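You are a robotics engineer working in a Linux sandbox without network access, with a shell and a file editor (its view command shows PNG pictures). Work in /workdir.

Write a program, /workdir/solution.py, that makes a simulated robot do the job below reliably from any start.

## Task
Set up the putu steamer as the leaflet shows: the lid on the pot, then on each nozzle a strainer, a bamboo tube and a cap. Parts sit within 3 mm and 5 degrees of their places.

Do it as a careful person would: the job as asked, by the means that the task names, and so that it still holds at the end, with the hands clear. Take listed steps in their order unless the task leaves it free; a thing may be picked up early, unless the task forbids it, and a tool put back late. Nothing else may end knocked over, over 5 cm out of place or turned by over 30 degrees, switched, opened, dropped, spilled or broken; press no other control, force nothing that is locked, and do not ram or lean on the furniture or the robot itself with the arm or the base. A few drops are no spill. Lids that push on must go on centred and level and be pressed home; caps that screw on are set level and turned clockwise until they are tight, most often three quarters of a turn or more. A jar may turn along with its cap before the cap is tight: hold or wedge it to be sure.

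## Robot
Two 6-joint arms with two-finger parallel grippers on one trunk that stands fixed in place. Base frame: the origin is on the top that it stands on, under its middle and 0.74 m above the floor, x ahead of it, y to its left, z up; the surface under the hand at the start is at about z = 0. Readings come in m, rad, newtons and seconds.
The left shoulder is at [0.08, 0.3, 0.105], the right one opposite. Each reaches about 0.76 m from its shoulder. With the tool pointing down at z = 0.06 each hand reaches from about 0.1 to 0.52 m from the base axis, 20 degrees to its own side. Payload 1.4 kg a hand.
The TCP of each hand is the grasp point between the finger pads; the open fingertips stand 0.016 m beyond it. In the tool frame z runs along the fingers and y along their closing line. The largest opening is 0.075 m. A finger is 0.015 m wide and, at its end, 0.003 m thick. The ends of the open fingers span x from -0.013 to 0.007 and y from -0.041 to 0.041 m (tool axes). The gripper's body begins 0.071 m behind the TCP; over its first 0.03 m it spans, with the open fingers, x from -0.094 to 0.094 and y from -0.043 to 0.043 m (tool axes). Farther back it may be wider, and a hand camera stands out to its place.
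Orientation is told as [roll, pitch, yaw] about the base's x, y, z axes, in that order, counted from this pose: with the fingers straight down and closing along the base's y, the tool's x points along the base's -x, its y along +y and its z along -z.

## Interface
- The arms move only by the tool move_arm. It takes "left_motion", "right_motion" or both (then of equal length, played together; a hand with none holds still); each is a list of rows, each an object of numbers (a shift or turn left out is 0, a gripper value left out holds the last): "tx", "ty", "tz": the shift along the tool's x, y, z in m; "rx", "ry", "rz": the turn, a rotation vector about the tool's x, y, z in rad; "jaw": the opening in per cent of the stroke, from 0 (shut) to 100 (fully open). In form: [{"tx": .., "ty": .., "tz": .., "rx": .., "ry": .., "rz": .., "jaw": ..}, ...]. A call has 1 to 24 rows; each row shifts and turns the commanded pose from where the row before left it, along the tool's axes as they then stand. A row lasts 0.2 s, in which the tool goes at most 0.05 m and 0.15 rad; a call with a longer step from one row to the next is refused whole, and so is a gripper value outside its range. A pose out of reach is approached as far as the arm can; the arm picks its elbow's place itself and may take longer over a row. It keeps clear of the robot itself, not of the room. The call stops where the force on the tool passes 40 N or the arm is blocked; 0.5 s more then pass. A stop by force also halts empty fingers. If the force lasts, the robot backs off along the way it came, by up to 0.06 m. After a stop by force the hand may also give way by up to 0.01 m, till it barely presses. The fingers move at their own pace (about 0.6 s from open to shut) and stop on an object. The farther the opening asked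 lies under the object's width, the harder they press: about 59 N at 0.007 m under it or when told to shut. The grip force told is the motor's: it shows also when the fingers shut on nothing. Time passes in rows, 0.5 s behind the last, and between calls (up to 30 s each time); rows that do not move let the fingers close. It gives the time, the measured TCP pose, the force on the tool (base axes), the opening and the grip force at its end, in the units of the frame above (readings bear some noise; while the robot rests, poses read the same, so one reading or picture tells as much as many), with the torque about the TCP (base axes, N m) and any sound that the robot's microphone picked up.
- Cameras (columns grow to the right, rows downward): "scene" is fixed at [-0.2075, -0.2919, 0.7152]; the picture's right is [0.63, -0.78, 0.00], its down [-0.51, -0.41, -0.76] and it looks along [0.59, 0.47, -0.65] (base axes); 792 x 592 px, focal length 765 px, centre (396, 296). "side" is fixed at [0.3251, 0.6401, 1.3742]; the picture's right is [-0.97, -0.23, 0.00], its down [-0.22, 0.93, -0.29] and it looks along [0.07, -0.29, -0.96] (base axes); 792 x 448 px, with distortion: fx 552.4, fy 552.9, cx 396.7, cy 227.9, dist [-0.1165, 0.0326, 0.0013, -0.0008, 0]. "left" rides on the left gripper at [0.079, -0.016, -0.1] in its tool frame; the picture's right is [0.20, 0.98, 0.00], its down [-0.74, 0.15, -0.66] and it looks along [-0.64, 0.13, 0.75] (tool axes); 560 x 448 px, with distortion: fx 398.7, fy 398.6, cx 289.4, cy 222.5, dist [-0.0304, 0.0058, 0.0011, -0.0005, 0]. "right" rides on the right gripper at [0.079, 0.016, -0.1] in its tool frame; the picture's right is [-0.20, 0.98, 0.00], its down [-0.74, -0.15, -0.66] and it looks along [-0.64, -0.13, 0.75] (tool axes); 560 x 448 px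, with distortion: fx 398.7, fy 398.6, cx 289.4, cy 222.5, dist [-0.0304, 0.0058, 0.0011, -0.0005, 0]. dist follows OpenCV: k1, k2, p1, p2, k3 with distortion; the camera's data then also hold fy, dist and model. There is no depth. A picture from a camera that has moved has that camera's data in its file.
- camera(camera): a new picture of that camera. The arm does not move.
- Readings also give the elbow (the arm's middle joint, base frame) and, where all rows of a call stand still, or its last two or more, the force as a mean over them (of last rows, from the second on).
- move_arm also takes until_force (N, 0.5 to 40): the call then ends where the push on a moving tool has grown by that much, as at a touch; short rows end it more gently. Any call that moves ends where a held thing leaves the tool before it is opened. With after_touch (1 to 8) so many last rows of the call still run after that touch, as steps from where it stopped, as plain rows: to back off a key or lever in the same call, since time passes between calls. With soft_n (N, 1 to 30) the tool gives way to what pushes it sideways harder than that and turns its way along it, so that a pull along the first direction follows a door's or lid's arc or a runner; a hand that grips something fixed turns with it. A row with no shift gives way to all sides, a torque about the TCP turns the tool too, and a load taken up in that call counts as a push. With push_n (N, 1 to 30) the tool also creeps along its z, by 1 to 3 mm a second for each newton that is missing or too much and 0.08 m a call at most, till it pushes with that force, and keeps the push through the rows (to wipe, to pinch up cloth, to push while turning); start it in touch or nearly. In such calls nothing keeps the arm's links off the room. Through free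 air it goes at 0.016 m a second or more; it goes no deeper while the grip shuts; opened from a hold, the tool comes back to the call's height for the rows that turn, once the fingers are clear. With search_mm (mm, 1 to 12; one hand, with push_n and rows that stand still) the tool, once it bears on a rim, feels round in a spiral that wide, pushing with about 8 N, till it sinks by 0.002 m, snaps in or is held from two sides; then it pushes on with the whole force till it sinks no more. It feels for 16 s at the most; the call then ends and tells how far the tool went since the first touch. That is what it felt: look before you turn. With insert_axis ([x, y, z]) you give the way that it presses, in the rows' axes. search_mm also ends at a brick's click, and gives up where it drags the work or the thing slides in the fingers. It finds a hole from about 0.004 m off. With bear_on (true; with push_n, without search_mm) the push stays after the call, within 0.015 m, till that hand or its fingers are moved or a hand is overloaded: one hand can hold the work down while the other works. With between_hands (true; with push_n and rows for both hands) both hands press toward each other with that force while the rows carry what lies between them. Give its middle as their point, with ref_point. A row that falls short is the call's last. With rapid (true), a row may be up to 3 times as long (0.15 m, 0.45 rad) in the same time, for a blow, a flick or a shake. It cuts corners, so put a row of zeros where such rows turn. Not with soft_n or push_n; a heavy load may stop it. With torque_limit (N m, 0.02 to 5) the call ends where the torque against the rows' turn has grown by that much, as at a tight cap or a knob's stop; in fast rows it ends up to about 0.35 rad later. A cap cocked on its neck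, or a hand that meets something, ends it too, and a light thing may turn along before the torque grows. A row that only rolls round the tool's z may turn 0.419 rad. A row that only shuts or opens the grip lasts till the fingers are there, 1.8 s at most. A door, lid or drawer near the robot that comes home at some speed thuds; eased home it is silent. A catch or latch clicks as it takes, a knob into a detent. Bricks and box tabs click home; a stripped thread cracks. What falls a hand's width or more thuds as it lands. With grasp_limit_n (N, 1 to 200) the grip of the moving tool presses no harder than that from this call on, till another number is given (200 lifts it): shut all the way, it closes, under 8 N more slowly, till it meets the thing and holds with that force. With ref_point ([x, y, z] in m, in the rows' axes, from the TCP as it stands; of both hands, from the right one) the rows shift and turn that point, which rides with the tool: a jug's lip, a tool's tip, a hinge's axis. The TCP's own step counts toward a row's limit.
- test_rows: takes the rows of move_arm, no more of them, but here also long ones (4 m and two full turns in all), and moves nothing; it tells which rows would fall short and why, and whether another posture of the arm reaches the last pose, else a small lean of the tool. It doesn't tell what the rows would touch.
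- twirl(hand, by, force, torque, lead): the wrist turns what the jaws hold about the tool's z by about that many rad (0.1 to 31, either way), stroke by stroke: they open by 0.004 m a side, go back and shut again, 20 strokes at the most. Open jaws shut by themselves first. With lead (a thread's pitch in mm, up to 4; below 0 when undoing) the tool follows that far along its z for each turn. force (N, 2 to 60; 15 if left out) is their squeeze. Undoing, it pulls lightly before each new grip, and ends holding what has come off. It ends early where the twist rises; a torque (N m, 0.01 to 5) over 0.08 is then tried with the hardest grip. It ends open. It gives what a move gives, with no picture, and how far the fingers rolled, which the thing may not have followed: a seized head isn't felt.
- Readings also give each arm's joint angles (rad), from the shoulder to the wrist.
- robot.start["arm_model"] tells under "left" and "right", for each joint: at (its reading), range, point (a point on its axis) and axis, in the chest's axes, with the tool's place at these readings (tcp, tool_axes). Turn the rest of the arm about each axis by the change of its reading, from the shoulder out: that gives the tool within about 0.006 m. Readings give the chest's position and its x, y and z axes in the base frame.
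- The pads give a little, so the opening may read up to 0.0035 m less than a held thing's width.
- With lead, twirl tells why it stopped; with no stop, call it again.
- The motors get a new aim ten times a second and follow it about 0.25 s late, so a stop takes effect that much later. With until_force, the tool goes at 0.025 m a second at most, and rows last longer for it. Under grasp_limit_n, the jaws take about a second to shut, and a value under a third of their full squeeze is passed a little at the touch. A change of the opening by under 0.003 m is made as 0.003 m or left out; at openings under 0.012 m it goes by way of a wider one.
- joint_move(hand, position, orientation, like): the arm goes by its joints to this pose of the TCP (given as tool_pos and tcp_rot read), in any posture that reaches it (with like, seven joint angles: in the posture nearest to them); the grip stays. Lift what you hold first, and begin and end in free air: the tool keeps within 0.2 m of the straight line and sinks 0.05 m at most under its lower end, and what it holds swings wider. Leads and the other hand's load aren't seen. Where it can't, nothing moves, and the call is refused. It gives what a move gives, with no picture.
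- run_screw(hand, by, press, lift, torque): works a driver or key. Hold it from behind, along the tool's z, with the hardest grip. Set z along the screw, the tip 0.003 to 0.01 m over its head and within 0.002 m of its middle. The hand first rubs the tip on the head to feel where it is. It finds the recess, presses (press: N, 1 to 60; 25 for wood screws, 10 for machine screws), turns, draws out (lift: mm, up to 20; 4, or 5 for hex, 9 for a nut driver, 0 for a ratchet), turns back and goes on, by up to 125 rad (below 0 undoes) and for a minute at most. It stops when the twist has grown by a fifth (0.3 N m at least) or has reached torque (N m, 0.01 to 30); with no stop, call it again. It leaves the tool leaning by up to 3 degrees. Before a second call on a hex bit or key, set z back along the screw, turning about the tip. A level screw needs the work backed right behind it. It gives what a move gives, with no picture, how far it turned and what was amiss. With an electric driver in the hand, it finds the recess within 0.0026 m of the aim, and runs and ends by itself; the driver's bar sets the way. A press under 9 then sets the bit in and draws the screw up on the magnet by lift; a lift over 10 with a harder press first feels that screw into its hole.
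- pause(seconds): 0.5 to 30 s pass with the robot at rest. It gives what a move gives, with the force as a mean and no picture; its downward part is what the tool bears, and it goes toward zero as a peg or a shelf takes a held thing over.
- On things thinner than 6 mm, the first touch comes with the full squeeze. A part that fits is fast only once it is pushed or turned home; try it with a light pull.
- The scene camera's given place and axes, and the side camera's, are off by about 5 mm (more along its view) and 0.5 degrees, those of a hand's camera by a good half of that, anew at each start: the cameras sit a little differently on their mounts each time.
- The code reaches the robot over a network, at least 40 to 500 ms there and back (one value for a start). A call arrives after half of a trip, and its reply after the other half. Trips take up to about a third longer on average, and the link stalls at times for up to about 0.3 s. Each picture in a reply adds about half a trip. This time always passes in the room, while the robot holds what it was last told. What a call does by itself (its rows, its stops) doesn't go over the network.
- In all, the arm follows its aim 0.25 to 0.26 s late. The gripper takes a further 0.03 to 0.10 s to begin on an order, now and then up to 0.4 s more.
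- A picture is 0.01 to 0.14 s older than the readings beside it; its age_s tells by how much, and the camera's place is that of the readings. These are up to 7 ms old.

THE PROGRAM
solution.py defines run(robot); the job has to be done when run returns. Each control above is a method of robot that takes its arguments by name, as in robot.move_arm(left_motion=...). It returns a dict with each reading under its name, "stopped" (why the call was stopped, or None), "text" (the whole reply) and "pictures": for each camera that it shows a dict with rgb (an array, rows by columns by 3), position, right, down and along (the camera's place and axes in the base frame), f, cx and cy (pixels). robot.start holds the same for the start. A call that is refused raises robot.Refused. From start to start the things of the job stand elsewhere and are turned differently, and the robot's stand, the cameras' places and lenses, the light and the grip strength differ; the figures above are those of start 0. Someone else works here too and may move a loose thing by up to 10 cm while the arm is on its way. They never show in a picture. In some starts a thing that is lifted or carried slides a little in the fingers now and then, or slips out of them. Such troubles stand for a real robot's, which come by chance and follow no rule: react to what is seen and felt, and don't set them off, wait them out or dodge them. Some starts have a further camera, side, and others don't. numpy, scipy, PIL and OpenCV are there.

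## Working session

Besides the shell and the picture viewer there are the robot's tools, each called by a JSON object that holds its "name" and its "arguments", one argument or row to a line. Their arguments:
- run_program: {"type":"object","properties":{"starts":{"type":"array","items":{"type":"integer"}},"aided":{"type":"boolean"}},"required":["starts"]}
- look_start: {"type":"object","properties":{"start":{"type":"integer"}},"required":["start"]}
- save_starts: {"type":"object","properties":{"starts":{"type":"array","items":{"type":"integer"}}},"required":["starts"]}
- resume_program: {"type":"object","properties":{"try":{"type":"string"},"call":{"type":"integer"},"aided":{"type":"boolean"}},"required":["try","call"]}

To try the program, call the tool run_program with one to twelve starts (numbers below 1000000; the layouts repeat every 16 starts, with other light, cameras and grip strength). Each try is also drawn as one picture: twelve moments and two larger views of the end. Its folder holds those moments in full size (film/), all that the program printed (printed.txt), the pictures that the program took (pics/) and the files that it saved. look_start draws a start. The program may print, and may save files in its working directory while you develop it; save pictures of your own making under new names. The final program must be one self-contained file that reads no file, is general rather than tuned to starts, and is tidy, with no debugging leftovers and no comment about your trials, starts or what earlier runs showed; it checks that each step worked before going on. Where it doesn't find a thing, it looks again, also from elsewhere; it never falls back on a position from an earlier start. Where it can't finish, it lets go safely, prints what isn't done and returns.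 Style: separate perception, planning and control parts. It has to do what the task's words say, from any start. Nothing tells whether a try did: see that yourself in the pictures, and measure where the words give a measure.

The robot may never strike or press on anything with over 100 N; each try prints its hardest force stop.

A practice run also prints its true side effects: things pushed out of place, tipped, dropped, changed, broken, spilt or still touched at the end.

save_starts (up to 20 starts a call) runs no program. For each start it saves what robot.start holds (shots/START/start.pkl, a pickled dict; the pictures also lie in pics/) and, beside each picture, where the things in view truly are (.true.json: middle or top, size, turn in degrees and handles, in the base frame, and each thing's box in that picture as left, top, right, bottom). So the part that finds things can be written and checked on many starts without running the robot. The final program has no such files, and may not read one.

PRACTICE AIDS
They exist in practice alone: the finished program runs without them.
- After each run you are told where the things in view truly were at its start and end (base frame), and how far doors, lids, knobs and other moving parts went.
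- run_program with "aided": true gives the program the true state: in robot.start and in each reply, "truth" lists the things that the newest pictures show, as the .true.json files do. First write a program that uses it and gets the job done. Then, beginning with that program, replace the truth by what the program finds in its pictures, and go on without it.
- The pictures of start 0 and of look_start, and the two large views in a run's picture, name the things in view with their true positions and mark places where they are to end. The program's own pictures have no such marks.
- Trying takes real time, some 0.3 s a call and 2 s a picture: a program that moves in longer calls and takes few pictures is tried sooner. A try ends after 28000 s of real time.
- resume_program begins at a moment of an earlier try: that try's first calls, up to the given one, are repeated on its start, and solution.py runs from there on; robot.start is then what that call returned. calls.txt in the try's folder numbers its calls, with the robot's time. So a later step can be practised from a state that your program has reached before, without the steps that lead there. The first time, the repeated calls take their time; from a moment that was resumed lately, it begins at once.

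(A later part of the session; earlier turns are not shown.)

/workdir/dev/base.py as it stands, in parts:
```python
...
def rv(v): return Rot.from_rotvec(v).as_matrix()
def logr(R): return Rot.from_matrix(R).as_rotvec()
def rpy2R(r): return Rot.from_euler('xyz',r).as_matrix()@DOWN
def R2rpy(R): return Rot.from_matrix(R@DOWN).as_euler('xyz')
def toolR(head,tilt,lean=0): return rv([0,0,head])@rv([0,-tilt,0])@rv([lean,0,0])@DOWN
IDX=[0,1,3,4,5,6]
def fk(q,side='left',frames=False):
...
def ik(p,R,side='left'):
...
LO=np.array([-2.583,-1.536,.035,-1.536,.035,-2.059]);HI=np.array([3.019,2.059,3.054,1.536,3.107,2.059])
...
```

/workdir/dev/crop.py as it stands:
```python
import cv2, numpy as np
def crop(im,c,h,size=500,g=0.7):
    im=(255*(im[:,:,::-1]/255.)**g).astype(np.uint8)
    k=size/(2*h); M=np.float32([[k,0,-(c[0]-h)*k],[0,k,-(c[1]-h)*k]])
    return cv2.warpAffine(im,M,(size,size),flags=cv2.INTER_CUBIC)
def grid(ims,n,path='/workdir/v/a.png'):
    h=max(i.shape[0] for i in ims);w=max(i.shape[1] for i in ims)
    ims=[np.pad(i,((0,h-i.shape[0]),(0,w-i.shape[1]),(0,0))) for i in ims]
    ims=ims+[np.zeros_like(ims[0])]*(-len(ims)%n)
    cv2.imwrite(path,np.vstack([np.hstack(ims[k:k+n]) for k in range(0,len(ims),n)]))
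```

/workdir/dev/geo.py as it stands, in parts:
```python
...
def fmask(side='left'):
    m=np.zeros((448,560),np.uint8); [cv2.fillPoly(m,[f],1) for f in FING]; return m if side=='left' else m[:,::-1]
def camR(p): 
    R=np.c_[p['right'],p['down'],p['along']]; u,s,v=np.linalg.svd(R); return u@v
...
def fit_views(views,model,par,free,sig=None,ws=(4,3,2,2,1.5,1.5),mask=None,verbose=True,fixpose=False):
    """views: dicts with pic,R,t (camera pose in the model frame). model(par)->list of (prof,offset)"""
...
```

View /workdir/v/a.png

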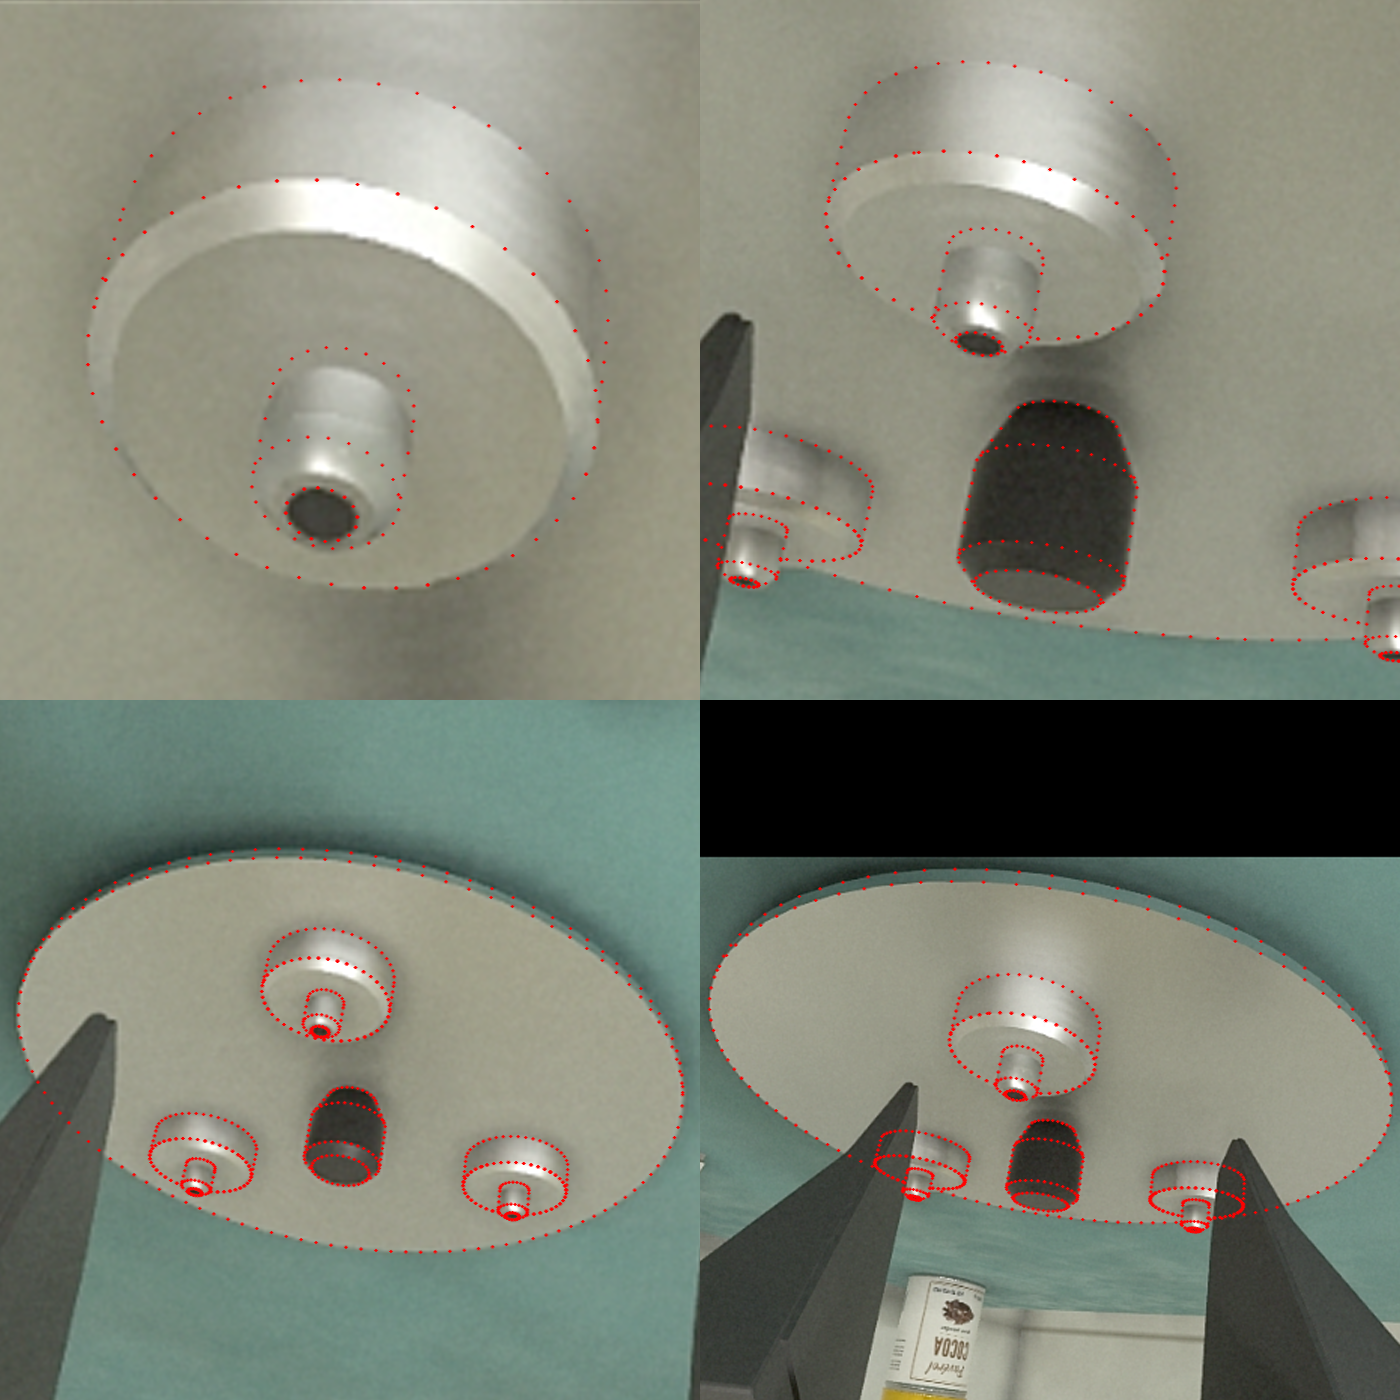

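```bash
cd /workdir/dev; cat > g2.py <<'E'
from geo import *
exec(open('g1.py').read().split('par=dict')[0].split('P={')[1].split('\n',1)[1])
par,views=pickle.load(open('lid.pkl','rb'))
par.update(rc=.0155,zc=.012,rs=.0045,zs=.0175,rt=.003,rh=.0022)
m=fmask()
par=fit_views(views[1:4],lid,par,['rb','zb','rc','zc','rs','zt','rh'],ws=(2,1.5,1.2,1),mask=m)
fit_views(views,lid,par,[],ws=(1.5,1),mask=m)
pickle.dump((par,views),open('lid.pkl','wb'))
log=pickle.load(open('/workdir/runs/002_start0/log.pkl','rb'))
L=rv([0,0,np.radians(-137+135)]); 
for v in views:
    p=v['pic']; i=[k for k,l in enumerate(log) if l[0]==v['tag']][0]; r=log[i-1][1]
    R=L@v['R']; t=L@v['t']+[.602,.298,.011]; dR=R@camR(p).T
    tcp=np.array(r['left_tool_pos']); tcp2=dR@(tcp-p['position'])+t
    print(v['tag'],'rot',np.degrees(logr(dR)).round(2),'cam',((t-p['position'])*1e3).round(1),'tcp',((tcp2-tcp)*1e3).round(1),r['left_joint angles'])
E
time python3 g2.py
```

```text
med 0.15116314132292485 {'rb': 17.36, 'zb': 10.0, 'rc': 15.32, 'zc': 12.06, 'rs': 5.04, 'zt': 20.27, 'rh': 2.33}
med 0.16205004299696207 {}
acam rot [ -0.78   3.71 -13.71] cam [ 4.5 83.8  3.7] tcp [ 1.1 56.1 -3.6] [0.0, 0.03, 0.0, 1.67, 1.005, 1.571, 0.0]
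lid2cam rot [ -0.69   3.92 -13.65] cam [-0.4 42.9  2.5] tcp [-4.  15.5 -5.2] [0.0, 0.693, 0.0, 1.138, 0.885, 1.571, -0.003]
lid3cam rot [ -0.87   3.95 -13.97] cam [-0.4 50.3  0.2] tcp [-2.9 19.9 -8.3] [0.0, 0.459, 0.0, 1.597, 0.487, 1.571, -0.002]
cam rot [ -0.12   3.24 -13.08] cam [ 8.4 75.   8.1] tcp [ 4.1 57.7  3.9] [0.005, 0.452, 0.0, 1.29, 1.421, 1.564, 0.002]
tubecam rot [ -0.4    3.54 -13.21] cam [  8.9 110.5   7.1] tcp [ 5.  88.5  1.3] [0.019, -0.183, 0.0, 1.955, 1.197, 1.574, 0.03]
lid1cam rot [ -0.66   3.85 -13.61] cam [-1.  42.9  2.3] tcp [-4.5 15.4 -5.3] [0.0, 0.738, 0.0, 0.775, 1.194, 1.571, -0.003]
real	0m5.130s
user	0m7.510s
sys	0m0.116s
```

```bash
cd /workdir/dev; sed -i 's/-137+135/-137+90+240-180/' g2.py; cat >> g2.py <<'E'
D=[]
for v in views:
    p=v['pic']; i=[k for k,l in enumerate(log) if l[0]==v['tag']][0]; r=log[i-1][1]
    q=np.array(r['left_joint angles'])[IDX]; pt,Rt=fk(q); D.append((q,Rt.T@(p['position']-pt),Rt.T@camR(p),L@v['t']+[.602,.298,.011],L@v['R']))
    print(D[-1][1],logr(D[-1][2]))
def f(x):
    r=[]
    for q,tc,Rc,t,R in D:
        pt,Rt=fk(q+x[:6]); r+=list((pt+Rt@(tc+x[6:9])-t)*1e3)+list(logr(Rt@Rc@R.T)*200)
    return np.r_[r,x[:6]/.03,x[6:]/.003]
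s=least_squares(f,np.zeros(9)); print(s.x); print(s.fun[:36].reshape(-1,6).round(1))
E
python3 g2.py
```

```text
med 0.15120698777655048 {'rb': 17.36, 'zb': 10.0, 'rc': 15.32, 'zc': 12.06, 'rs': 5.04, 'zt': 20.27, 'rh': 2.33}
med 0.16167248938821585 {}
acam rot [-1.25  3.57  1.28] cam [-2.8  1.   3.7] tcp [-7.   2.2 -3.6] [0.0, 0.03, 0.0, 1.67, 1.005, 1.571, 0.0]
lid2cam rot [-1.19  3.78  1.35] cam [-2.5  1.7  2.5] tcp [-7.   3.  -5.2] [0.0, 0.693, 0.0, 1.138, 0.885, 1.571, -0.003]
lid3cam rot [-1.37  3.79  1.02] cam [-3.4  1.4  0.2] tcp [-6.5  2.5 -8.3] [0.0, 0.459, 0.0, 1.597, 0.487, 1.571, -0.002]
cam rot [-0.54  3.19  1.92] cam [2.5 2.5 8.1] tcp [-3.8  4.   3.9] [0.005, 0.452, 0.0, 1.29, 1.421, 1.564, 0.002]
tubecam rot [-0.85  3.45  1.79] cam [-0.5  2.3  7.1] tcp [-6.4  3.9  1.3] [0.019, -0.183, 0.0, 1.955, 1.197, 1.574, 0.03]
lid1cam rot [-1.15  3.72  1.39] cam [-3.   1.3  2.3] tcp [-7.4  2.8 -5.3] [0.0, 0.738, 0.0, 0.775, 1.194, 1.571, -0.003]
[ 0.0788 -0.0168 -0.1003] [-0.5987 -0.4896  1.3044]
[ 0.0789 -0.0166 -0.1   ] [-0.5978 -0.4888  1.3023]
[ 0.08   -0.0165 -0.1004] [-0.6022 -0.4912  1.3   ]
[ 0.0786 -0.0165 -0.0998] [-0.5987 -0.4889  1.3035]
[ 0.0789 -0.0168 -0.1   ] [-0.5984 -0.4885  1.3036]
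[ 0.0793 -0.0166 -0.0995] [-0.596  -0.486   1.3032]
[-0.0029  0.0192 -0.013   0.0558 -0.0113  0.0274 -0.0042  0.0047 -0.0014]
[[ 0.8  0.4  1.3  0.1 -0.1  0.3]
 [-0.8  0.2 -0.5 -0.  -0.8  0.1]
 [-0.7  0.4  1.6 -0.1 -0.8  0.4]
 [-1.4 -1.  -2.7 -0.1  1.3 -0.5]
 [ 0.3 -1.1  0.7  0.2  0.4 -0.6]
 [-0.1  0.5 -0.5 -0.2 -0.6 -0.1]]
```

```bash
cd /workdir; cat > dev/h.py <<'E'
class H:
    def __init__(s,robot): s.r=robot; s.log=[]; s.cmd={}; s.last=robot.start; s.off={'left':np.zeros(6),'right':np.zeros(6)}; s.log.append(('start',robot.start,{}))
    def rec(s,tag,r,side='left',**k):
        s.log.append((tag,r,dict(k,side=side)))
        if 'time_s' in r:
            s.last=r; print(tag,r['time_s'],r[side+'_tool_pos'],r[side+'_tcp_rot'],r[side+'_wrist_force'],r[side+'_finger_gap'],r[side+'_grasp_force'],r['stopped'])
        return r
    def aim(s,p,R,side):
        q=ik(np.array(p,float),R,side)
        if q is None: raise RuntimeError('no ik %s'%p)
        q=q-s.off[side]
        if (q<LO).any() or (q>HI).any(): print('LIMIT',q)
        return q
    def jm(s,tag,p,head,tilt,side='left',lean=0):
        q=s.aim(p,toolR(*np.radians([head,tilt,lean])),side); p,R=fk(q,side)
        try: r=s.r.joint_move(hand=side,position=[float(x) for x in p],orientation=[float(x) for x in R2rpy(R)],like=[float(x) for x in np.insert(q,2,0)])
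        except s.r.Refused as e: print(tag,'refused',e); return None
        s.cmd[side]=(p,R); return s.rec(tag,r,side,q=q)
    def lin(s,tag,p,head,tilt,side='left',step=.02,jaw=None,lean=0,**k):
        q=s.aim(p,toolR(*np.radians([head,tilt,lean])),side); p,R=fk(q,side); p0,R0=s.cmd[side]
        w=logr(R0.T@R); n=int(min(24,max(1,np.ceil(np.linalg.norm(p-p0)/step),np.ceil(np.linalg.norm(w)/.1)))); rows=[]
        for i in range(n):
            d=(R0@rv(w*i/n)).T@(p-p0)/n; rows.append(dict(zip(('tx','ty','tz','rx','ry','rz'),map(float,np.r_[d,w/n]))))
        if jaw is not None: rows[0]['jaw']=jaw
        r=s.r.move_arm(**{side+'_motion':rows},**k); s.cmd[side]=(p,R)
        if r['stopped']: s.cmd[side]=(np.array(r[side+'_tool_pos']),rpy2R(r[side+'_tcp_rot'])); print(r['text'].split('left_tool_pos')[0])
        return s.rec(tag,r,side,q=q)
    def jaw(s,v,side='left',**k): return s.rec('jaw%g'%v,s.r.move_arm(**{side+'_motion':[{'jaw':v}]},**k),side)
    def cam(s,tag,c='left',show=None):
        r=s.rec(tag,s.r.camera(camera=c),c,read=s.last)
        if show: print('   truth',[(t['centre'],t['tilt']) for t in r.get('truth',[]) if show in t['name']])
    def save(s): pickle.dump(s.log,open('log.pkl','wb'))
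E
cat > dev/e2.py <<'E'
def run(robot):
    h=H(robot); h.off['left']=np.array([-0.0029,0.0192,-0.013,0.0558,-0.0113,0.0274])
    try:
        def show(name,y=0.02):
            h.jm('up',[.36,.2,.22],-20,45)
            h.jm('show',[.30,y,.28],-70,95); h.cam(name+'_u1','right',name)
            h.jm('show',[.30,y,.28],-70,50); h.cam(name+'_u2','right',name)
            h.jm('show',[.30,y,.28],-70,25+15); h.cam(name+'_u3','right',name)
            h.jm('up',[.36,.2,.22],-20,45)
        h.jm('r0',[.30,-.25,.25],40,49,'right')
        h.jm('r1',[.31,-.09,.28],80,49,'right')
        for name,xy,z,head,tilt,lift in (('strainer',(.443,.421),.019,20,10,.07),('cap',(.199,.242),.032,-80,5,.09),('tube',(.281,.294),.065,0,15,.07),('lid',(.602,.298),.032,0,28,.14)):
            h.jm('hi',[xy[0],xy[1],max(z+lift,.125)],head,tilt+10)
            h.lin('pre',[*xy,z+.04],head,tilt); h.cam(name+'_pre')
            h.lin('at',[*xy,z],head,tilt,step=.01); h.cam(name+'_at',show=name)
            h.jaw(0,grasp_limit_n=20); h.cam(name+'_grip',show=name)
            h.lin('lift',[*xy,z+lift],head,tilt+5); h.cam(name+'_lift',show=name)
            if name=='lid':
                h.jm('r1',[.31,-.19,.28],80,49,'right')
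            show(name,.02 if name!='tube' else .06)
            h.jm('hi',[*xy,z+lift],head,tilt+5)
            h.lin('pre',[*xy,z+.012],head,tilt); h.cam(name+'_back',show=name)
            h.lin('down',[*xy,z-.005],head,tilt,step=.003,until_force=4); h.cam(name+'_down',show=name)
            h.jaw(100); h.cam(name+'_rel',show=name)
            h.lin('lift',[*xy,max(z+lift,.125)],head,tilt+10)
        h.jaw(50); h.cam('j50'); h.jaw(25); h.cam('j25'); h.jaw(0); h.cam('j0')
    finally: h.save()
E
cat dev/base.py dev/h.py dev/e2.py > solution.py
python3 -c "
from dev.base import *
for p,hd,t,s in (([.30,-.25,.25],40,49,'right'),([.31,-.09,.28],80,49,'right'),([.31,-.19,.28],80,49,'right'),([.30,.02,.28],-70,95,'left'),([.30,.02,.28],-70,50,'left'),([.30,.02,.28],-70,40,'left'),([.36,.2,.22],-20,45,'left'),([.602,.298,.172],0,33,'left'),([.602,.298,.032],0,28,'left'),([.443,.421,.125],20,20,'left')): print(ik(np.array(p),toolR(np.radians(hd),np.radians(t)),s))
"
```

```text
[-0.0729 -0.4992  1.8474  1.1036  1.017  -0.5675]
[ 0.4575 -0.0977  1.4318  1.2105  0.9161 -0.7306]
[ 0.0635 -0.0921  1.3807  1.5881  0.7474 -1.2166]
[ 0.5856 -0.4922  2.4477 -0.493   0.9375  0.0643]
[ 0.7365 -0.0963  1.4834  0.9428  1.2054 -0.3268]
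[ 0.7766  0.0696  1.2169  1.2069  1.2904 -0.3504]
[ 0.3115 -0.3312  1.8758  0.812   1.5442 -0.0266]
None
[0.004  0.8387 1.0383 0.7759 1.5727 0.0035]
[-0.3043  0.3435  1.4187  1.0306  1.5861  0.0421]
```

```bash
cd /workdir; sed -i "s/h.jm('r1',\[.31,-.19,.28\],80,49,'right')/h.jm('r1',[.31,-.17,.28],80,55,'right')/; s/h.lin('lift',\[\*xy,z+lift\],head,tilt+5)/h.lin('lift',[*xy,z+lift],head,tilt+9)/; s/h.jm('hi',\[\*xy,z+lift\],head,tilt+5)/h.jm('hi',[*xy,z+lift],head,tilt+9)/; s/,0,28,.14)/,0,33,.13)/" dev/e2.py; cat dev/base.py dev/h.py dev/e2.py > solution.py; python3 -c "
from dev.base import *
for p,hd,t,s in (([.31,-.17,.28],80,55,'right'),([.602,.298,.162],0,42,'left'),([.602,.298,.072],0,33,'left')): print(ik(np.array(p),toolR(np.radians(hd),np.radians(t)),s))
"
```

```text
[ 0.0895 -0.1478  1.4869  1.4457  0.6587 -1.1304]
[0.0043 0.5846 1.0476 0.7764 1.5737 0.0032]
[0.0041 0.7289 1.0997 0.7371 1.573  0.0034]
```

{"name": "run_program", "arguments": {
  "starts": [0],
  "aided": true
}}

```text
start 0: the program ran to its end; ended at 144 s after 109 calls; force stops 0; side effects: none; picture: runs/003_start0/film.png
truly, at the start (base frame, m): putu pot middle [0.366, 0.125, 0.038], turned -50.0 degrees; nozzle lid middle [0.602, 0.298, 0.019], turned -137.0 degrees; brass strainer middle [0.419, 0.329, 0.007], turned -87.0 degrees; bamboo tube middle [0.281, 0.294, 0.04], turned 68.0 degrees; wooden cap middle [0.199, 0.242, 0.015], turned 131.0 degrees; brass strainer middle [0.443, 0.421, 0.007], turned 110.0 degrees; bamboo tube middle [0.457, -0.025, 0.04], turned 98.0 degrees; wooden cap middle [0.352, -0.198, 0.015], turned 115.0 degrees; brass strainer middle [0.547, 0.448, 0.007], turned 150.0 degrees; bamboo tube middle [0.171,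 -0.041, 0.04], turned -98.0 degrees; wooden cap middle [0.237, -0.108, 0.015], turned -82.0 degrees; steamer leaflet middle [0.647, -0.081, 0.133], turned -139.0 degrees
truly, at the end (base frame, m): putu pot middle [0.366, 0.125, 0.038], turned -50.0 degrees; nozzle lid middle [0.281, -0.014, 0.058], turned 147.0 degrees; brass strainer middle [0.419, 0.329, 0.007], turned -87.0 degrees; bamboo tube middle [0.281, 0.295, 0.04], turned 69.0 degrees; wooden cap middle [0.209, 0.241, 0.015], turned 127.0 degrees; brass strainer middle [0.389, 0.373, 0.007], turned 110.0 degrees; bamboo tube middle [0.457, -0.025, 0.04], turned 98.0 degrees; wooden cap middle [0.352, -0.198, 0.015], turned 115.0 degrees; brass strainer middle [0.547, 0.448, 0.007], turned 150.0 degrees; bamboo tube middle [0.165, -0.044, 0.04], turned -98.0 degrees; wooden cap middle [0.166, -0.218, 0.015], turned -101.0 degrees; steamer leaflet middle [0.647, -0.081, 0.133], turned -139.0 degrees; lid middle [1.052, 0.249, 0.12], turned -120.0 degrees
, 0), ([0.457, -0.025, 0.04], 0), ([0.171, -0.041, 0.04], 0)]
lift 98.7 [0.291, 0.2957, 0.1362] [0.023, -0.491, -0.035] [2.0, 0.3, 0.5] 0.075 0.1 None
hi 100.5 [0.6098, 0.2976, 0.1753] [0.038, -0.814, -0.043] [-6.1, -0.2, -3.3] 0.075 0.1 None
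pre 102.6 [0.6107, 0.2997, 0.0847] [0.031, -0.639, -0.039] [-7.0, -0.3, -1.3] 0.075 0.1 None
at 104.9 [0.6128, 0.2986, 0.0467] [0.032, -0.642, -0.04] [1.1, 1.1, 1.0] 0.075 0.0 None
   truth [([0.602, 0.298, 0.019], 0)]
jaw0 109.9 [0.6118, 0.2982, 0.0424] [0.028, -0.634, -0.039] [1.0, 0.4, 1.1] 0.0229 17.5 None
   truth [([0.602, 0.299, 0.019], 0)]
lift 112.7 [0.5995, 0.2995, 0.142] [0.037, -0.696, -0.04] [-4.1, 0.4, -6.1] 0.023 17.5 None
   truth [([0.592, 0.299, 0.115], 6)]
r1 114.5 [0.3111, -0.1703, 0.2785] [0.01, -0.951, 1.386] [0.2, 1.1, -2.0] 0.075 0.0 None
up 116.6 [0.3569, 0.2041, 0.2073] [0.04, -0.752, -0.391] [0.9, -0.2, -4.0] 0.0215 17.5 None
show 118.6 [0.3032, 0.0232, 0.2832] [2.747, -1.456, 2.334] [-0.5, 0.4, -0.3] 0.0092 0.1 stopped (left hand): the held thing left the tool; the commanded pose is now the measured one
   truth [([0.281, -0.014, 0.058], 26)]
show 120.8 [0.3057, 0.0173, 0.2892] [0.085, -0.927, -1.297] [-1.2, 1.3, -3.8] 0.0 11.9 None
   truth [([0.281, -0.014, 0.058], 26)]
show 122.5 [0.307, 0.0164, 0.289] [0.063, -0.757, -1.278] [-1.2, 3.1, -3.0] 0.0 11.7 None
   truth [([0.281, -0.014, 0.058], 26)]
up 124.5 [0.3677, 0.198, 0.2288] [0.049, -0.847, -0.407] [2.7, 0.0, 3.2] 0.0 11.5 None
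hi 126.2 [0.6103, 0.2984, 0.171] [0.038, -0.786, -0.047] [-4.8, -0.1, -1.9] 0.0 11.5 None
pre 128.2 [0.6123, 0.2996, 0.0592] [0.029, -0.642, -0.037] [-1.8, 0.0, 0.2] 0.0 12.0 None
   truth [([0.281, -0.014, 0.058], 26)]
time_s: 130.3

down 130.3 [0.6125, 0.2994, 0.0544] [0.032, -0.644, -0.039] [1.3, -0.1, -0.7] 0.0 11.5 stopped in row 4 (left hand): the force on the tool changed by as much as was asked; the commanded pose now lies on the row's line, as far along as the tool got
   truth [([0.281, -0.014, 0.058], 26)]
jaw100 132.3 [0.612, 0.2993, 0.0575] [0.032, -0.637, -0.039] [-1.3, -0.2, -0.4] 0.075 0.1 None
   truth [([0.281, -0.014, 0.058], 26)]
lift 135.1 [0.6115, 0.2995, 0.1711] [0.037, -0.794, -0.04] [-1.9, -0.6, -2.3] 0.075 0.0 None
jaw50 138.3 [0.6111, 0.2991, 0.1768] [0.037, -0.801, -0.039] [0.2, 0.4, -0.1] 0.039 0.2 None
jaw25 141.0 [0.6118, 0.3002, 0.177] [0.037, -0.806, -0.035] [6.0, -0.7, 2.5] 0.021 0.0 None
jaw0 143.2 [0.611, 0.2994, 0.1762] [0.04, -0.801, -0.038] [-4.2, 0.3, -2.4] 0.0 0.1 None
```

```bash
cd /workdir; cut -c1-230 runs/003_start0/printed.txt | head -96; cd dev; python3 -c "
from base import *; from crop import *
log=pickle.load(open('/workdir/runs/003_start0/log.pkl','rb'))
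P={t:list(r['pictures'].values())[0]['rgb'] for t,r,k in log[1:] if 'read' in k}
def im(t):
    i=P[t][:,:,::-1].copy(); cv2.putText(i,t,(5,20),0,.7,(255,255,255),2); return i
grid([im(n+'_'+s) for n in ('strainer','cap','tube','lid') for s in ('grip','u1','u3')],3)
"
```

```text
r0 1.6 [0.3003, -0.2494, 0.2505] [0.002, -0.853, 0.698] [0.5, -0.8, 1.9] 0.075 0.1 None
r1 3.0 [0.3098, -0.091, 0.2796] [0.0, -0.857, 1.389] [-2.3, -1.0, -3.0] 0.075 0.2 None
hi 4.2 [0.4526, 0.4276, 0.13] [0.016, -0.408, 0.318] [0.9, 1.0, -0.6] 0.075 0.0 None
pre 5.9 [0.4505, 0.426, 0.0639] [0.014, -0.239, 0.321] [-4.6, -1.9, -2.2] 0.075 0.1 None
at 8.1 [0.4524, 0.4261, 0.0268] [0.014, -0.243, 0.32] [0.9, 0.2, 0.5] 0.075 0.1 None
   truth [([0.419, 0.329, 0.007], 0), ([0.389, 0.373, 0.007], 0), ([0.547, 0.448, 0.007], 0)]
jaw0 14.3 [0.4524, 0.426, 0.024] [0.014, -0.237, 0.319] [0.7, 1.3, 0.6] 0.0 0.1 None
   truth [([0.419, 0.329, 0.007], 0), ([0.389, 0.373, 0.007], 0), ([0.547, 0.448, 0.007], 0)]
lift 16.5 [0.4521, 0.4255, 0.0923] [0.019, -0.384, 0.318] [3.7, 2.1, -0.6] 0.0 0.1 None
   truth [([0.419, 0.329, 0.007], 0), ([0.389, 0.373, 0.007], 0), ([0.547, 0.448, 0.007], 0)]
up 18.5 [0.3678, 0.2003, 0.2341] [0.044, -0.857, -0.386] [0.6, 0.8, -0.1] 0.0 0.0 None
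show 20.0 [0.3026, 0.0229, 0.2934] [2.663, -1.419, 2.419] [3.4, -0.9, 1.5] 0.0 0.1 None
   truth [([0.419, 0.329, 0.007], 0), ([0.389, 0.373, 0.007], 0), ([0.547, 0.448, 0.007], 0)]
show 22.2 [0.3053, 0.0178, 0.2887] [0.082, -0.925, -1.299] [-2.4, 0.1, -2.8] 0.0 0.2 None
   truth [([0.419, 0.329, 0.007], 0), ([0.389, 0.373, 0.007], 0), ([0.547, 0.448, 0.007], 0)]
show 24.0 [0.3065, 0.0165, 0.2887] [0.068, -0.754, -1.279] [-1.5, 1.7, -2.1] 0.0 0.0 None
   truth [([0.419, 0.329, 0.007], 0), ([0.389, 0.373, 0.007], 0), ([0.547, 0.448, 0.007], 0)]
up 26.0 [0.3681, 0.1986, 0.229] [0.049, -0.843, -0.408] [2.5, -3.6, 3.2] 0.0 0.1 None
hi 27.5 [0.4529, 0.4275, 0.0954] [0.019, -0.396, 0.314] [-2.6, -0.9, -0.7] 0.0 0.0 None
pre 29.0 [0.4527, 0.4272, 0.0369] [0.019, -0.246, 0.319] [1.3, 0.3, 0.8] 0.0 0.1 None
   truth [([0.419, 0.329, 0.007], 0), ([0.389, 0.373, 0.007], 0), ([0.547, 0.448, 0.007], 0)]
down 31.6 [0.4542, 0.4273, 0.0224] [0.019, -0.243, 0.319] [0.5, -0.6, 0.8] 0.0 0.0 None
   truth [([0.419, 0.329, 0.007], 0), ([0.389, 0.373, 0.007], 0), ([0.547, 0.448, 0.007], 0)]
jaw100 33.8 [0.4541, 0.4273, 0.0224] [0.017, -0.243, 0.321] [-0.2, -0.7, -0.7] 0.0745 0.0 None
   truth [([0.419, 0.329, 0.007], 0), ([0.389, 0.373, 0.007], 0), ([0.547, 0.448, 0.007], 0)]
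lift 36.3 [0.4525, 0.4255, 0.1272] [0.017, -0.405, 0.317] [0.1, -0.6, -1.2] 0.0745 0.1 None
hi 37.9 [0.2101, 0.2402, 0.1251] [0.063, -0.279, -1.433] [2.2, 0.6, 2.0] 0.0745 0.1 None
pre 39.4 [0.2107, 0.2383, 0.0724] [0.058, -0.126, -1.431] [0.2, 0.3, 1.3] 0.0745 0.1 None
at 41.6 [0.211, 0.2375, 0.0333] [0.056, -0.126, -1.429] [0.9, 0.7, 1.0] 0.0745 0.0 None
   truth [([0.199, 0.242, 0.015], 0), ([0.352, -0.198, 0.015], 0), ([0.237, -0.108, 0.015], 0)]
jaw0 47.2 [0.2106, 0.238, 0.0333] [0.054, -0.113, -1.435] [-0.2, 0.8, 2.0] 0.0151 16.1 None
   truth [([0.21, 0.241, 0.015], 0), ([0.352, -0.198, 0.015], 0), ([0.237, -0.108, 0.015], 0)]
lift 49.6 [0.2119, 0.2404, 0.1198] [0.067, -0.259, -1.436] [-0.5, 0.0, -1.8] 0.0151 16.4 None
   truth [([0.211, 0.238, 0.101], 9), ([0.352, -0.198, 0.015], 0), ([0.237, -0.108, 0.015], 0)]
up 51.6 [0.3671, 0.2016, 0.2274] [0.042, -0.843, -0.391] [0.3, -1.5, 2.2] 0.0151 16.0 None
show 53.1 [0.3019, 0.0231, 0.2916] [2.672, -1.422, 2.412] [1.8, -0.1, -0.2] 0.0151 16.0 None
   truth [([0.316, 0.011, 0.28], 89), ([0.352, -0.198, 0.015], 0), ([0.237, -0.108, 0.015], 0)]
show 55.4 [0.3057, 0.0174, 0.2885] [0.089, -0.925, -1.304] [-1.8, 0.9, -2.4] 0.0151 15.9 None
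   truth [([0.312, 0.012, 0.269], 45), ([0.352, -0.198, 0.015], 0), ([0.237, -0.108, 0.015], 0)]
show 57.1 [0.3069, 0.0165, 0.2884] [0.059, -0.751, -1.274] [-2.2, 2.0, -3.6] 0.0151 16.5 None
   truth [([0.312, 0.013, 0.268], 35), ([0.352, -0.198, 0.015], 0), ([0.237, -0.108, 0.015], 0)]
up 59.1 [0.3677, 0.1993, 0.2278] [0.047, -0.841, -0.403] [1.7, -1.4, 2.0] 0.0151 16.1 None
hi 60.5 [0.2106, 0.2388, 0.123] [0.058, -0.269, -1.433] [2.2, 0.1, 1.0] 0.0151 16.1 None
pre 62.2 [0.2106, 0.2377, 0.0435] [0.054, -0.122, -1.433] [-0.9, 2.6, -1.7] 0.0151 16.1 None
   truth [([0.21, 0.24, 0.025], 1), ([0.352, -0.198, 0.015], 0), ([0.237, -0.108, 0.015], 0)]
time_s: 64.8

down 64.8 [0.2086, 0.2383, 0.0333] [0.051, -0.122, -1.431] [-1.2, 0.1, -0.2] 0.0151 15.9 stopped in row 6 (left hand): the force on the tool changed by as much as was asked; the commanded pose now lies on the row's line, as far al
   truth [([0.208, 0.24, 0.015], 0), ([0.352, -0.198, 0.015], 0), ([0.237, -0.108, 0.015], 0)]
jaw100 66.8 [0.2086, 0.2385, 0.0333] [0.055, -0.117, -1.429] [0.4, 0.1, 0.5] 0.075 0.2 None
   truth [([0.209, 0.241, 0.015], 0), ([0.352, -0.198, 0.015], 0), ([0.237, -0.108, 0.015], 0)]
lift 69.2 [0.2115, 0.2388, 0.1244] [0.077, -0.276, -1.445] [-0.9, -0.8, -0.6] 0.075 0.1 None
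hi 70.6 [0.289, 0.2951, 0.1379] [0.023, -0.496, -0.036] [0.4, -1.2, 0.7] 0.075 0.1 None
pre 71.9 [0.2912, 0.2953, 0.1062] [0.021, -0.326, -0.037] [-1.1, 0.4, -1.1] 0.075 0.0 None
at 74.1 [0.2924, 0.2965, 0.0686] [0.021, -0.324, -0.035] [0.5, -1.0, 0.6] 0.075 0.1 None
   truth [([0.281, 0.294, 0.04], 0), ([0.457, -0.025, 0.04], 0), ([0.171, -0.041, 0.04], 0)]
jaw0 77.9 [0.2917, 0.2966, 0.0674] [0.021, -0.323, -0.033] [0.2, -0.8, 0.2] 0.0435 16.9 None
   truth [([0.281, 0.297, 0.04], 0), ([0.457, -0.025, 0.04], 0), ([0.171, -0.041, 0.04], 0)]
lift 80.0 [0.29, 0.2962, 0.1359] [0.023, -0.473, -0.032] [-1.0, 0.8, -1.7] 0.0435 16.0 None
   truth [([0.283, 0.296, 0.105], 9), ([0.457, -0.025, 0.04], 0), ([0.171, -0.041, 0.04], 0)]
up 81.8 [0.3672, 0.2018, 0.2263] [0.045, -0.838, -0.388] [-1.9, 1.6, -3.2] 0.0435 16.7 None
show 83.3 [0.3004, 0.061, 0.2887] [2.663, -1.436, 2.414] [1.4, -0.4, 1.9] 0.0435 16.5 None
   truth [([0.314, 0.044, 0.259], 79), ([0.457, -0.025, 0.04], 0), ([0.171, -0.041, 0.04], 0)]
show 85.6 [0.3052, 0.0582, 0.2856] [0.094, -0.916, -1.304] [0.4, 0.6, -0.4] 0.0435 16.3 None
   truth [([0.31, 0.061, 0.251], 34), ([0.457, -0.025, 0.04], 0), ([0.171, -0.041, 0.04], 0)]
show 87.3 [0.3068, 0.0571, 0.2863] [0.066, -0.743, -1.276] [-1.9, 0.9, -3.5] 0.0435 16.3 None
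   truth [([0.307, 0.065, 0.252], 24), ([0.457, -0.025, 0.04], 0), ([0.171, -0.041, 0.04], 0)]
up 89.4 [0.3669, 0.1996, 0.2272] [0.045, -0.838, -0.402] [1.2, -2.6, 1.2] 0.0435 16.7 None
hi 90.6 [0.2907, 0.2955, 0.139] [0.023, -0.478, -0.04] [2.2, -0.1, 1.5] 0.0435 16.4 None
pre 92.1 [0.2904, 0.2955, 0.08] [0.016, -0.325, -0.03] [-0.2, -0.2, 0.6] 0.0435 16.7 None
   truth [([0.28, 0.295, 0.053], 0), ([0.457, -0.025, 0.04], 0), ([0.171, -0.041, 0.04], 0)]
time_s: 94.8

down 94.8 [0.2908, 0.2958, 0.0672] [0.017, -0.325, -0.03] [-0.8, -0.3, -0.1] 0.0435 16.3 stopped in row 6 (left hand): the force on the tool changed by as much as was asked; the commanded pose now lies on the row's line, as far al
   truth [([0.281, 0.295, 0.04], 0), ([0.457, -0.025, 0.04], 0), ([0.171, -0.041, 0.04], 0)]
jaw100 96.5 [0.2908, 0.296, 0.0672] [0.017, -0.325, -0.03] [0.1, -0.1, -0.4] 0.075 0.1 None
   truth [([0.281, 0.295, 0.04], 0), ([0.457, -0.025, 0.04], 0), ([0.171, -0.041, 0.04], 0)]
lift 98.7 [0.291, 0.2957, 0.1362] [0.023, -0.491, -0.035] [2.0, 0.3, 0.5] 0.075 0.1 None
hi 100.5 [0.6098, 0.2976, 0.1753] [0.038, -0.814, -0.043] [-6.1, -0.2, -3.3] 0.075 0.1 None
pre 102.6 [0.6107, 0.2997, 0.0847] [0.031, -0.639, -0.039] [-7.0, -0.3, -1.3] 0.075 0.1 None
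at 104.9 [0.6128, 0.2986, 0.0467] [0.032, -0.642, -0.04] [1.1, 1.1, 1.0] 0.075 0.0 None
   truth [([0.602, 0.298, 0.019], 0)]
jaw0 109.9 [0.6118, 0.2982, 0.0424] [0.028, -0.634, -0.039] [1.0, 0.4, 1.1] 0.0229 17.5 None
   truth [([0.602, 0.299, 0.019], 0)]
lift 112.7 [0.5995, 0.2995, 0.142] [0.037, -0.696, -0.04] [-4.1, 0.4, -6.1] 0.023 17.5 None
   truth [([0.592, 0.299, 0.115], 6)]
r1 114.5 [0.3111, -0.1703, 0.2785] [0.01, -0.951, 1.386] [0.2, 1.1, -2.0] 0.075 0.0 None
up 116.6 [0.3569, 0.2041, 0.2073] [0.04, -0.752, -0.391] [0.9, -0.2, -4.0] 0.0215 17.5 None
show 118.6 [0.3032, 0.0232, 0.2832] [2.747, -1.456, 2.334] [-0.5, 0.4, -0.3] 0.0092 0.1 stopped (left hand): the held thing left the tool; the commanded pose is now the measured one
   truth [([0.281, -0.014, 0.058], 26)]
show 120.8 [0.3057, 0.0173, 0.2892] [0.085, -0.927, -1.297] [-1.2, 1.3, -3.8] 0.0 11.9 None
   truth [([0.281, -0.014, 0.058], 26)]
show 122.5 [0.307, 0.0164, 0.289] [0.063, -0.757, -1.278] [-1.2, 3.1, -3.0] 0.0 11.7 None
   truth [([0.281, -0.014, 0.058], 26)]
up 124.5 [0.3677, 0.198, 0.2288] [0.049, -0.847, -0.407] [2.7, 0.0, 3.2] 0.0 11.5 None
hi 126.2 [0.6103, 0.2984, 0.171] [0.038, -0.786, -0.047] [-4.8, -0.1, -1.9] 0.0 11.5 None
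```

View /workdir/v/a.png

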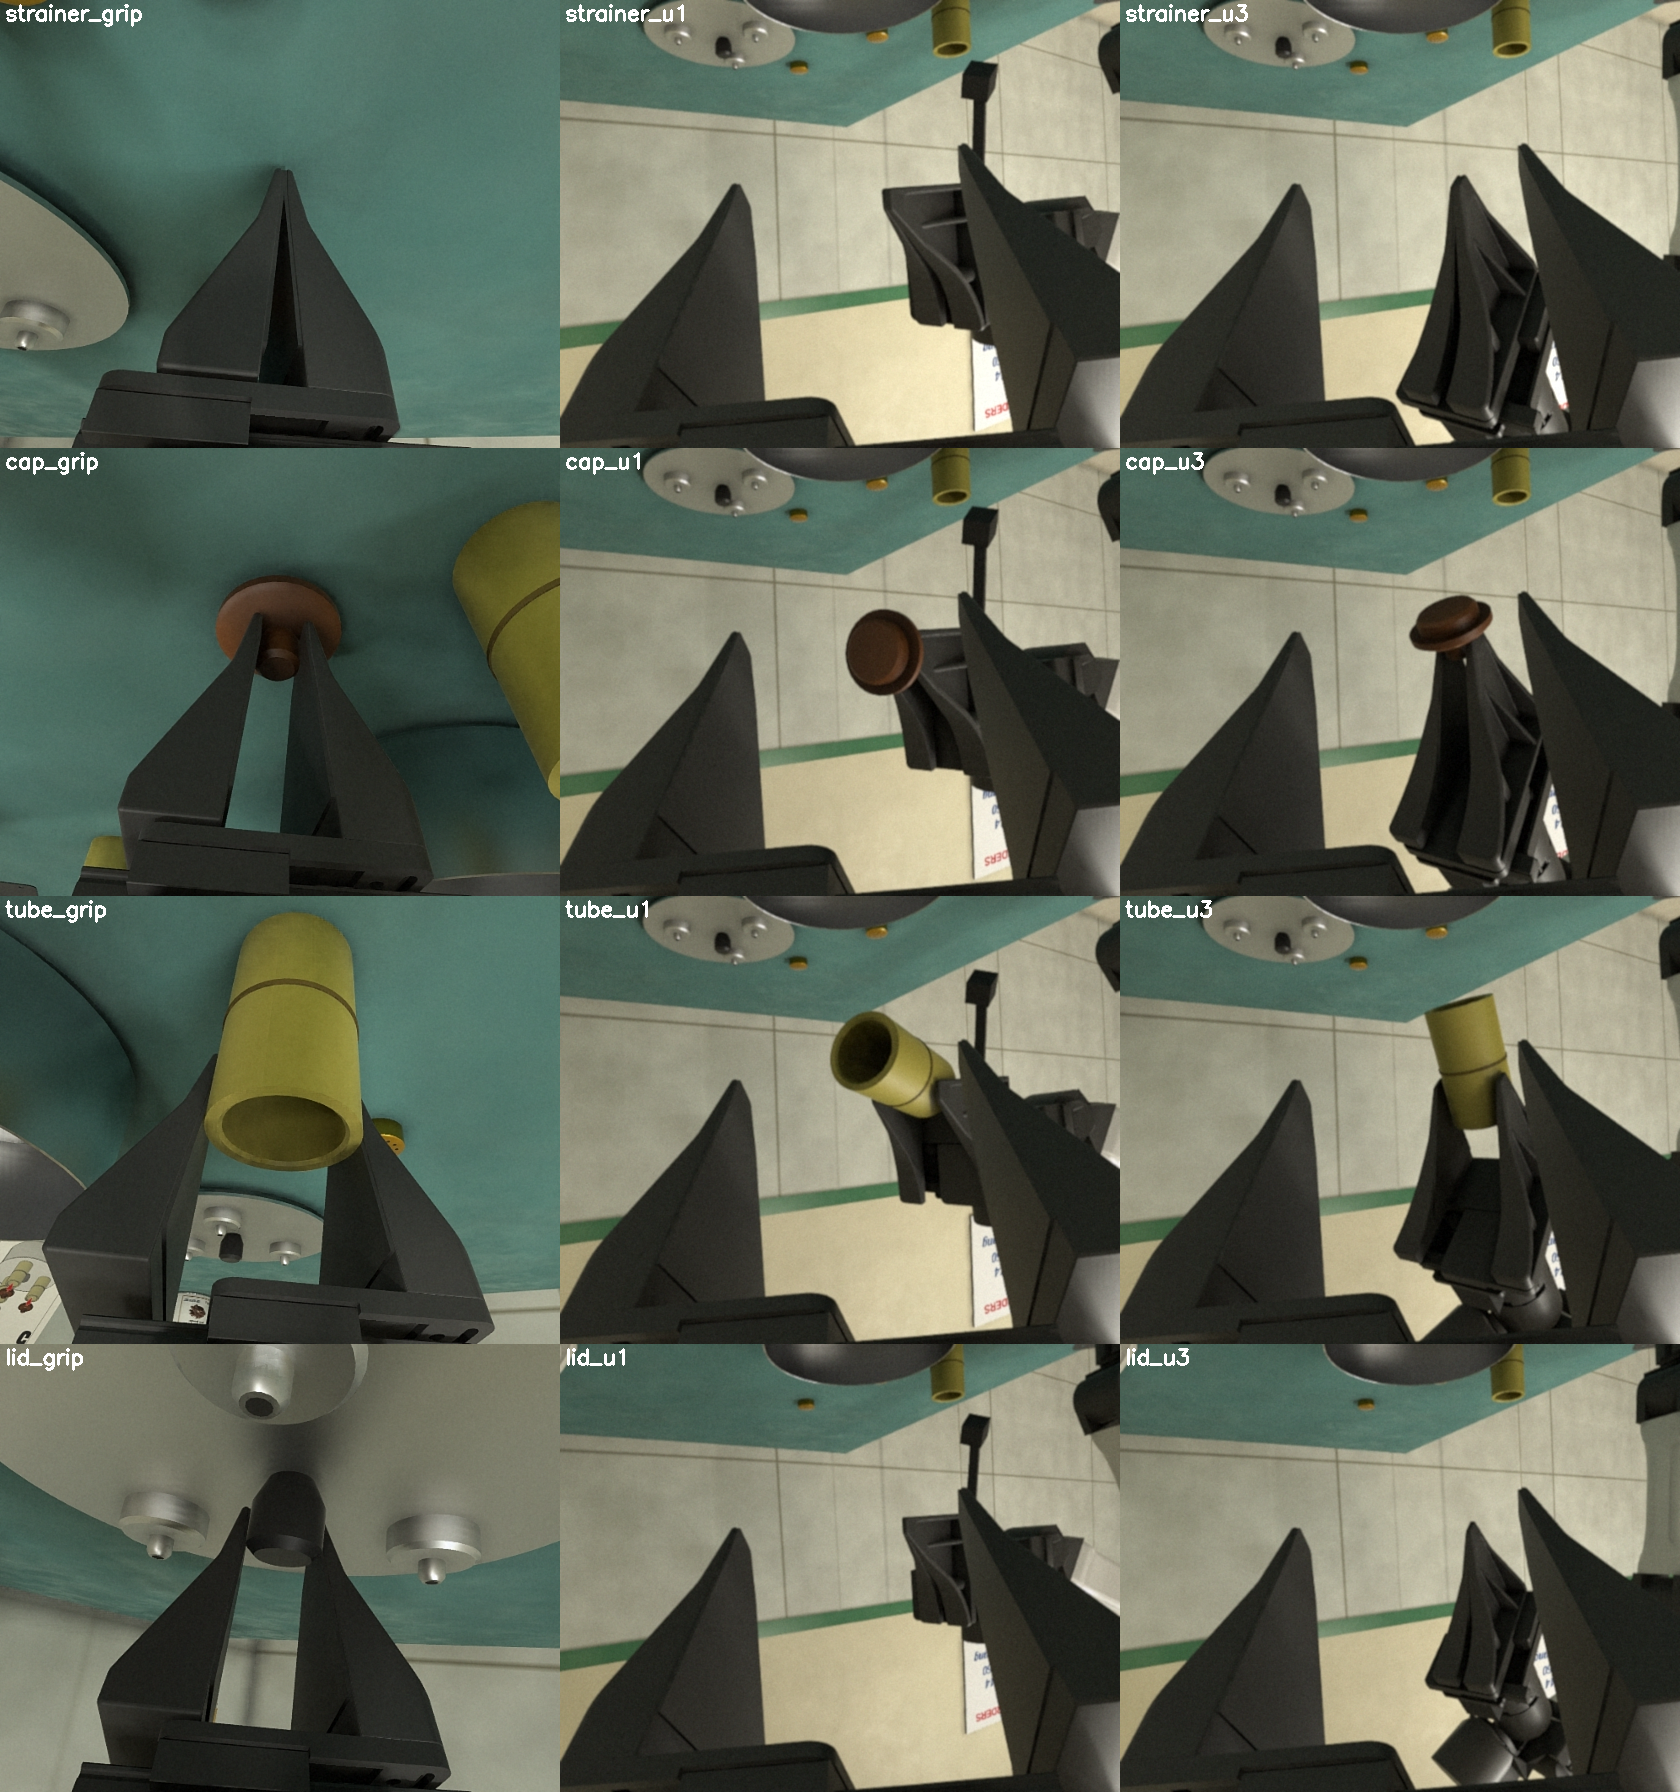

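```bash
cd /workdir; cat > dev/e3.py <<'E'
def run(robot):
    h=H(robot); h.off['left']=np.array([-0.0029,0.0192,-0.013,0.0558,-0.0113,0.0274])
    try:
        def show(name,y=0.02,tilts=(100,70,45)):
            h.jm('up',[.36,.2,.25],-20,45)
            for i,t in enumerate(tilts):
                h.jm('show',[.30,y,.28],-70,t); h.cam(name+'_u%d'%i,'right',name)
            h.jm('up',[.36,.2,.25],-20,45)
        h.jm('r0',[.30,-.25,.25],40,49,'right')
        h.jm('r1',[.31,-.09,.28],80,49,'right')
        for name,xy,z,head,tilt,lift,f in (('strainer',(.547,.448),.018,15,25,.07,15),('lid',(.594,.298),.032,0,33,.13,60)):
            h.jm('hi',[xy[0],xy[1],max(z+lift,.125)],head,tilt+10)
            h.lin('pre',[*xy,z+.04],head,tilt); h.cam(name+'_pre')
            if name=='strainer':
                xy=min([t['centre'][:2] for t in h.log[-1][1]['truth'] if 'strainer' in t['name']],key=lambda c:np.hypot(c[0]-xy[0],c[1]-xy[1])); xy=(xy[0]-.005,xy[1]-.003)
                h.lin('pre',[*xy,z+.04],head,tilt)
            h.lin('at',[*xy,z],head,tilt,step=.01); h.cam(name+'_at',show=name)
            h.jaw(0,grasp_limit_n=f); h.cam(name+'_grip',show=name)
            h.lin('lift',[*xy,z+lift],head,tilt+9); h.cam(name+'_lift',show=name)
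            if name=='lid':
                h.jm('r1',[.31,-.17,.28],80,55,'right')
                show(name,.02,(50,60,80))
            else: show(name)
            h.jm('hi',[*xy,z+lift],head,tilt+9)
            h.lin('pre',[*xy,z+.02],head,tilt); h.cam(name+'_back',show=name)
            h.lin('down',[*xy,z-.005],head,tilt,step=.003,until_force=4); h.cam(name+'_down',show=name)
            h.jaw(100); h.cam(name+'_rel',show=name)
            h.lin('lift',[*xy,max(z+lift,.125)],head,tilt+10)
        h.jm('camtest',[.62,.55,.12],25,65); h.cam('ct0','scene')
        h.lin('camtest',[.62,.55,.06],25,65,step=.01,until_force=5); h.cam('ct1')
        h.lin('camtest',[.62,.55,.02],25,65,step=.003,until_force=5); h.cam('ct2'); h.cam('ct3','scene')
        h.lin('camtest',[.62,.55,.12],25,65)
    finally: h.save()
E
cat dev/base.py dev/h.py dev/e3.py > solution.py
```

```text
(no output)
```

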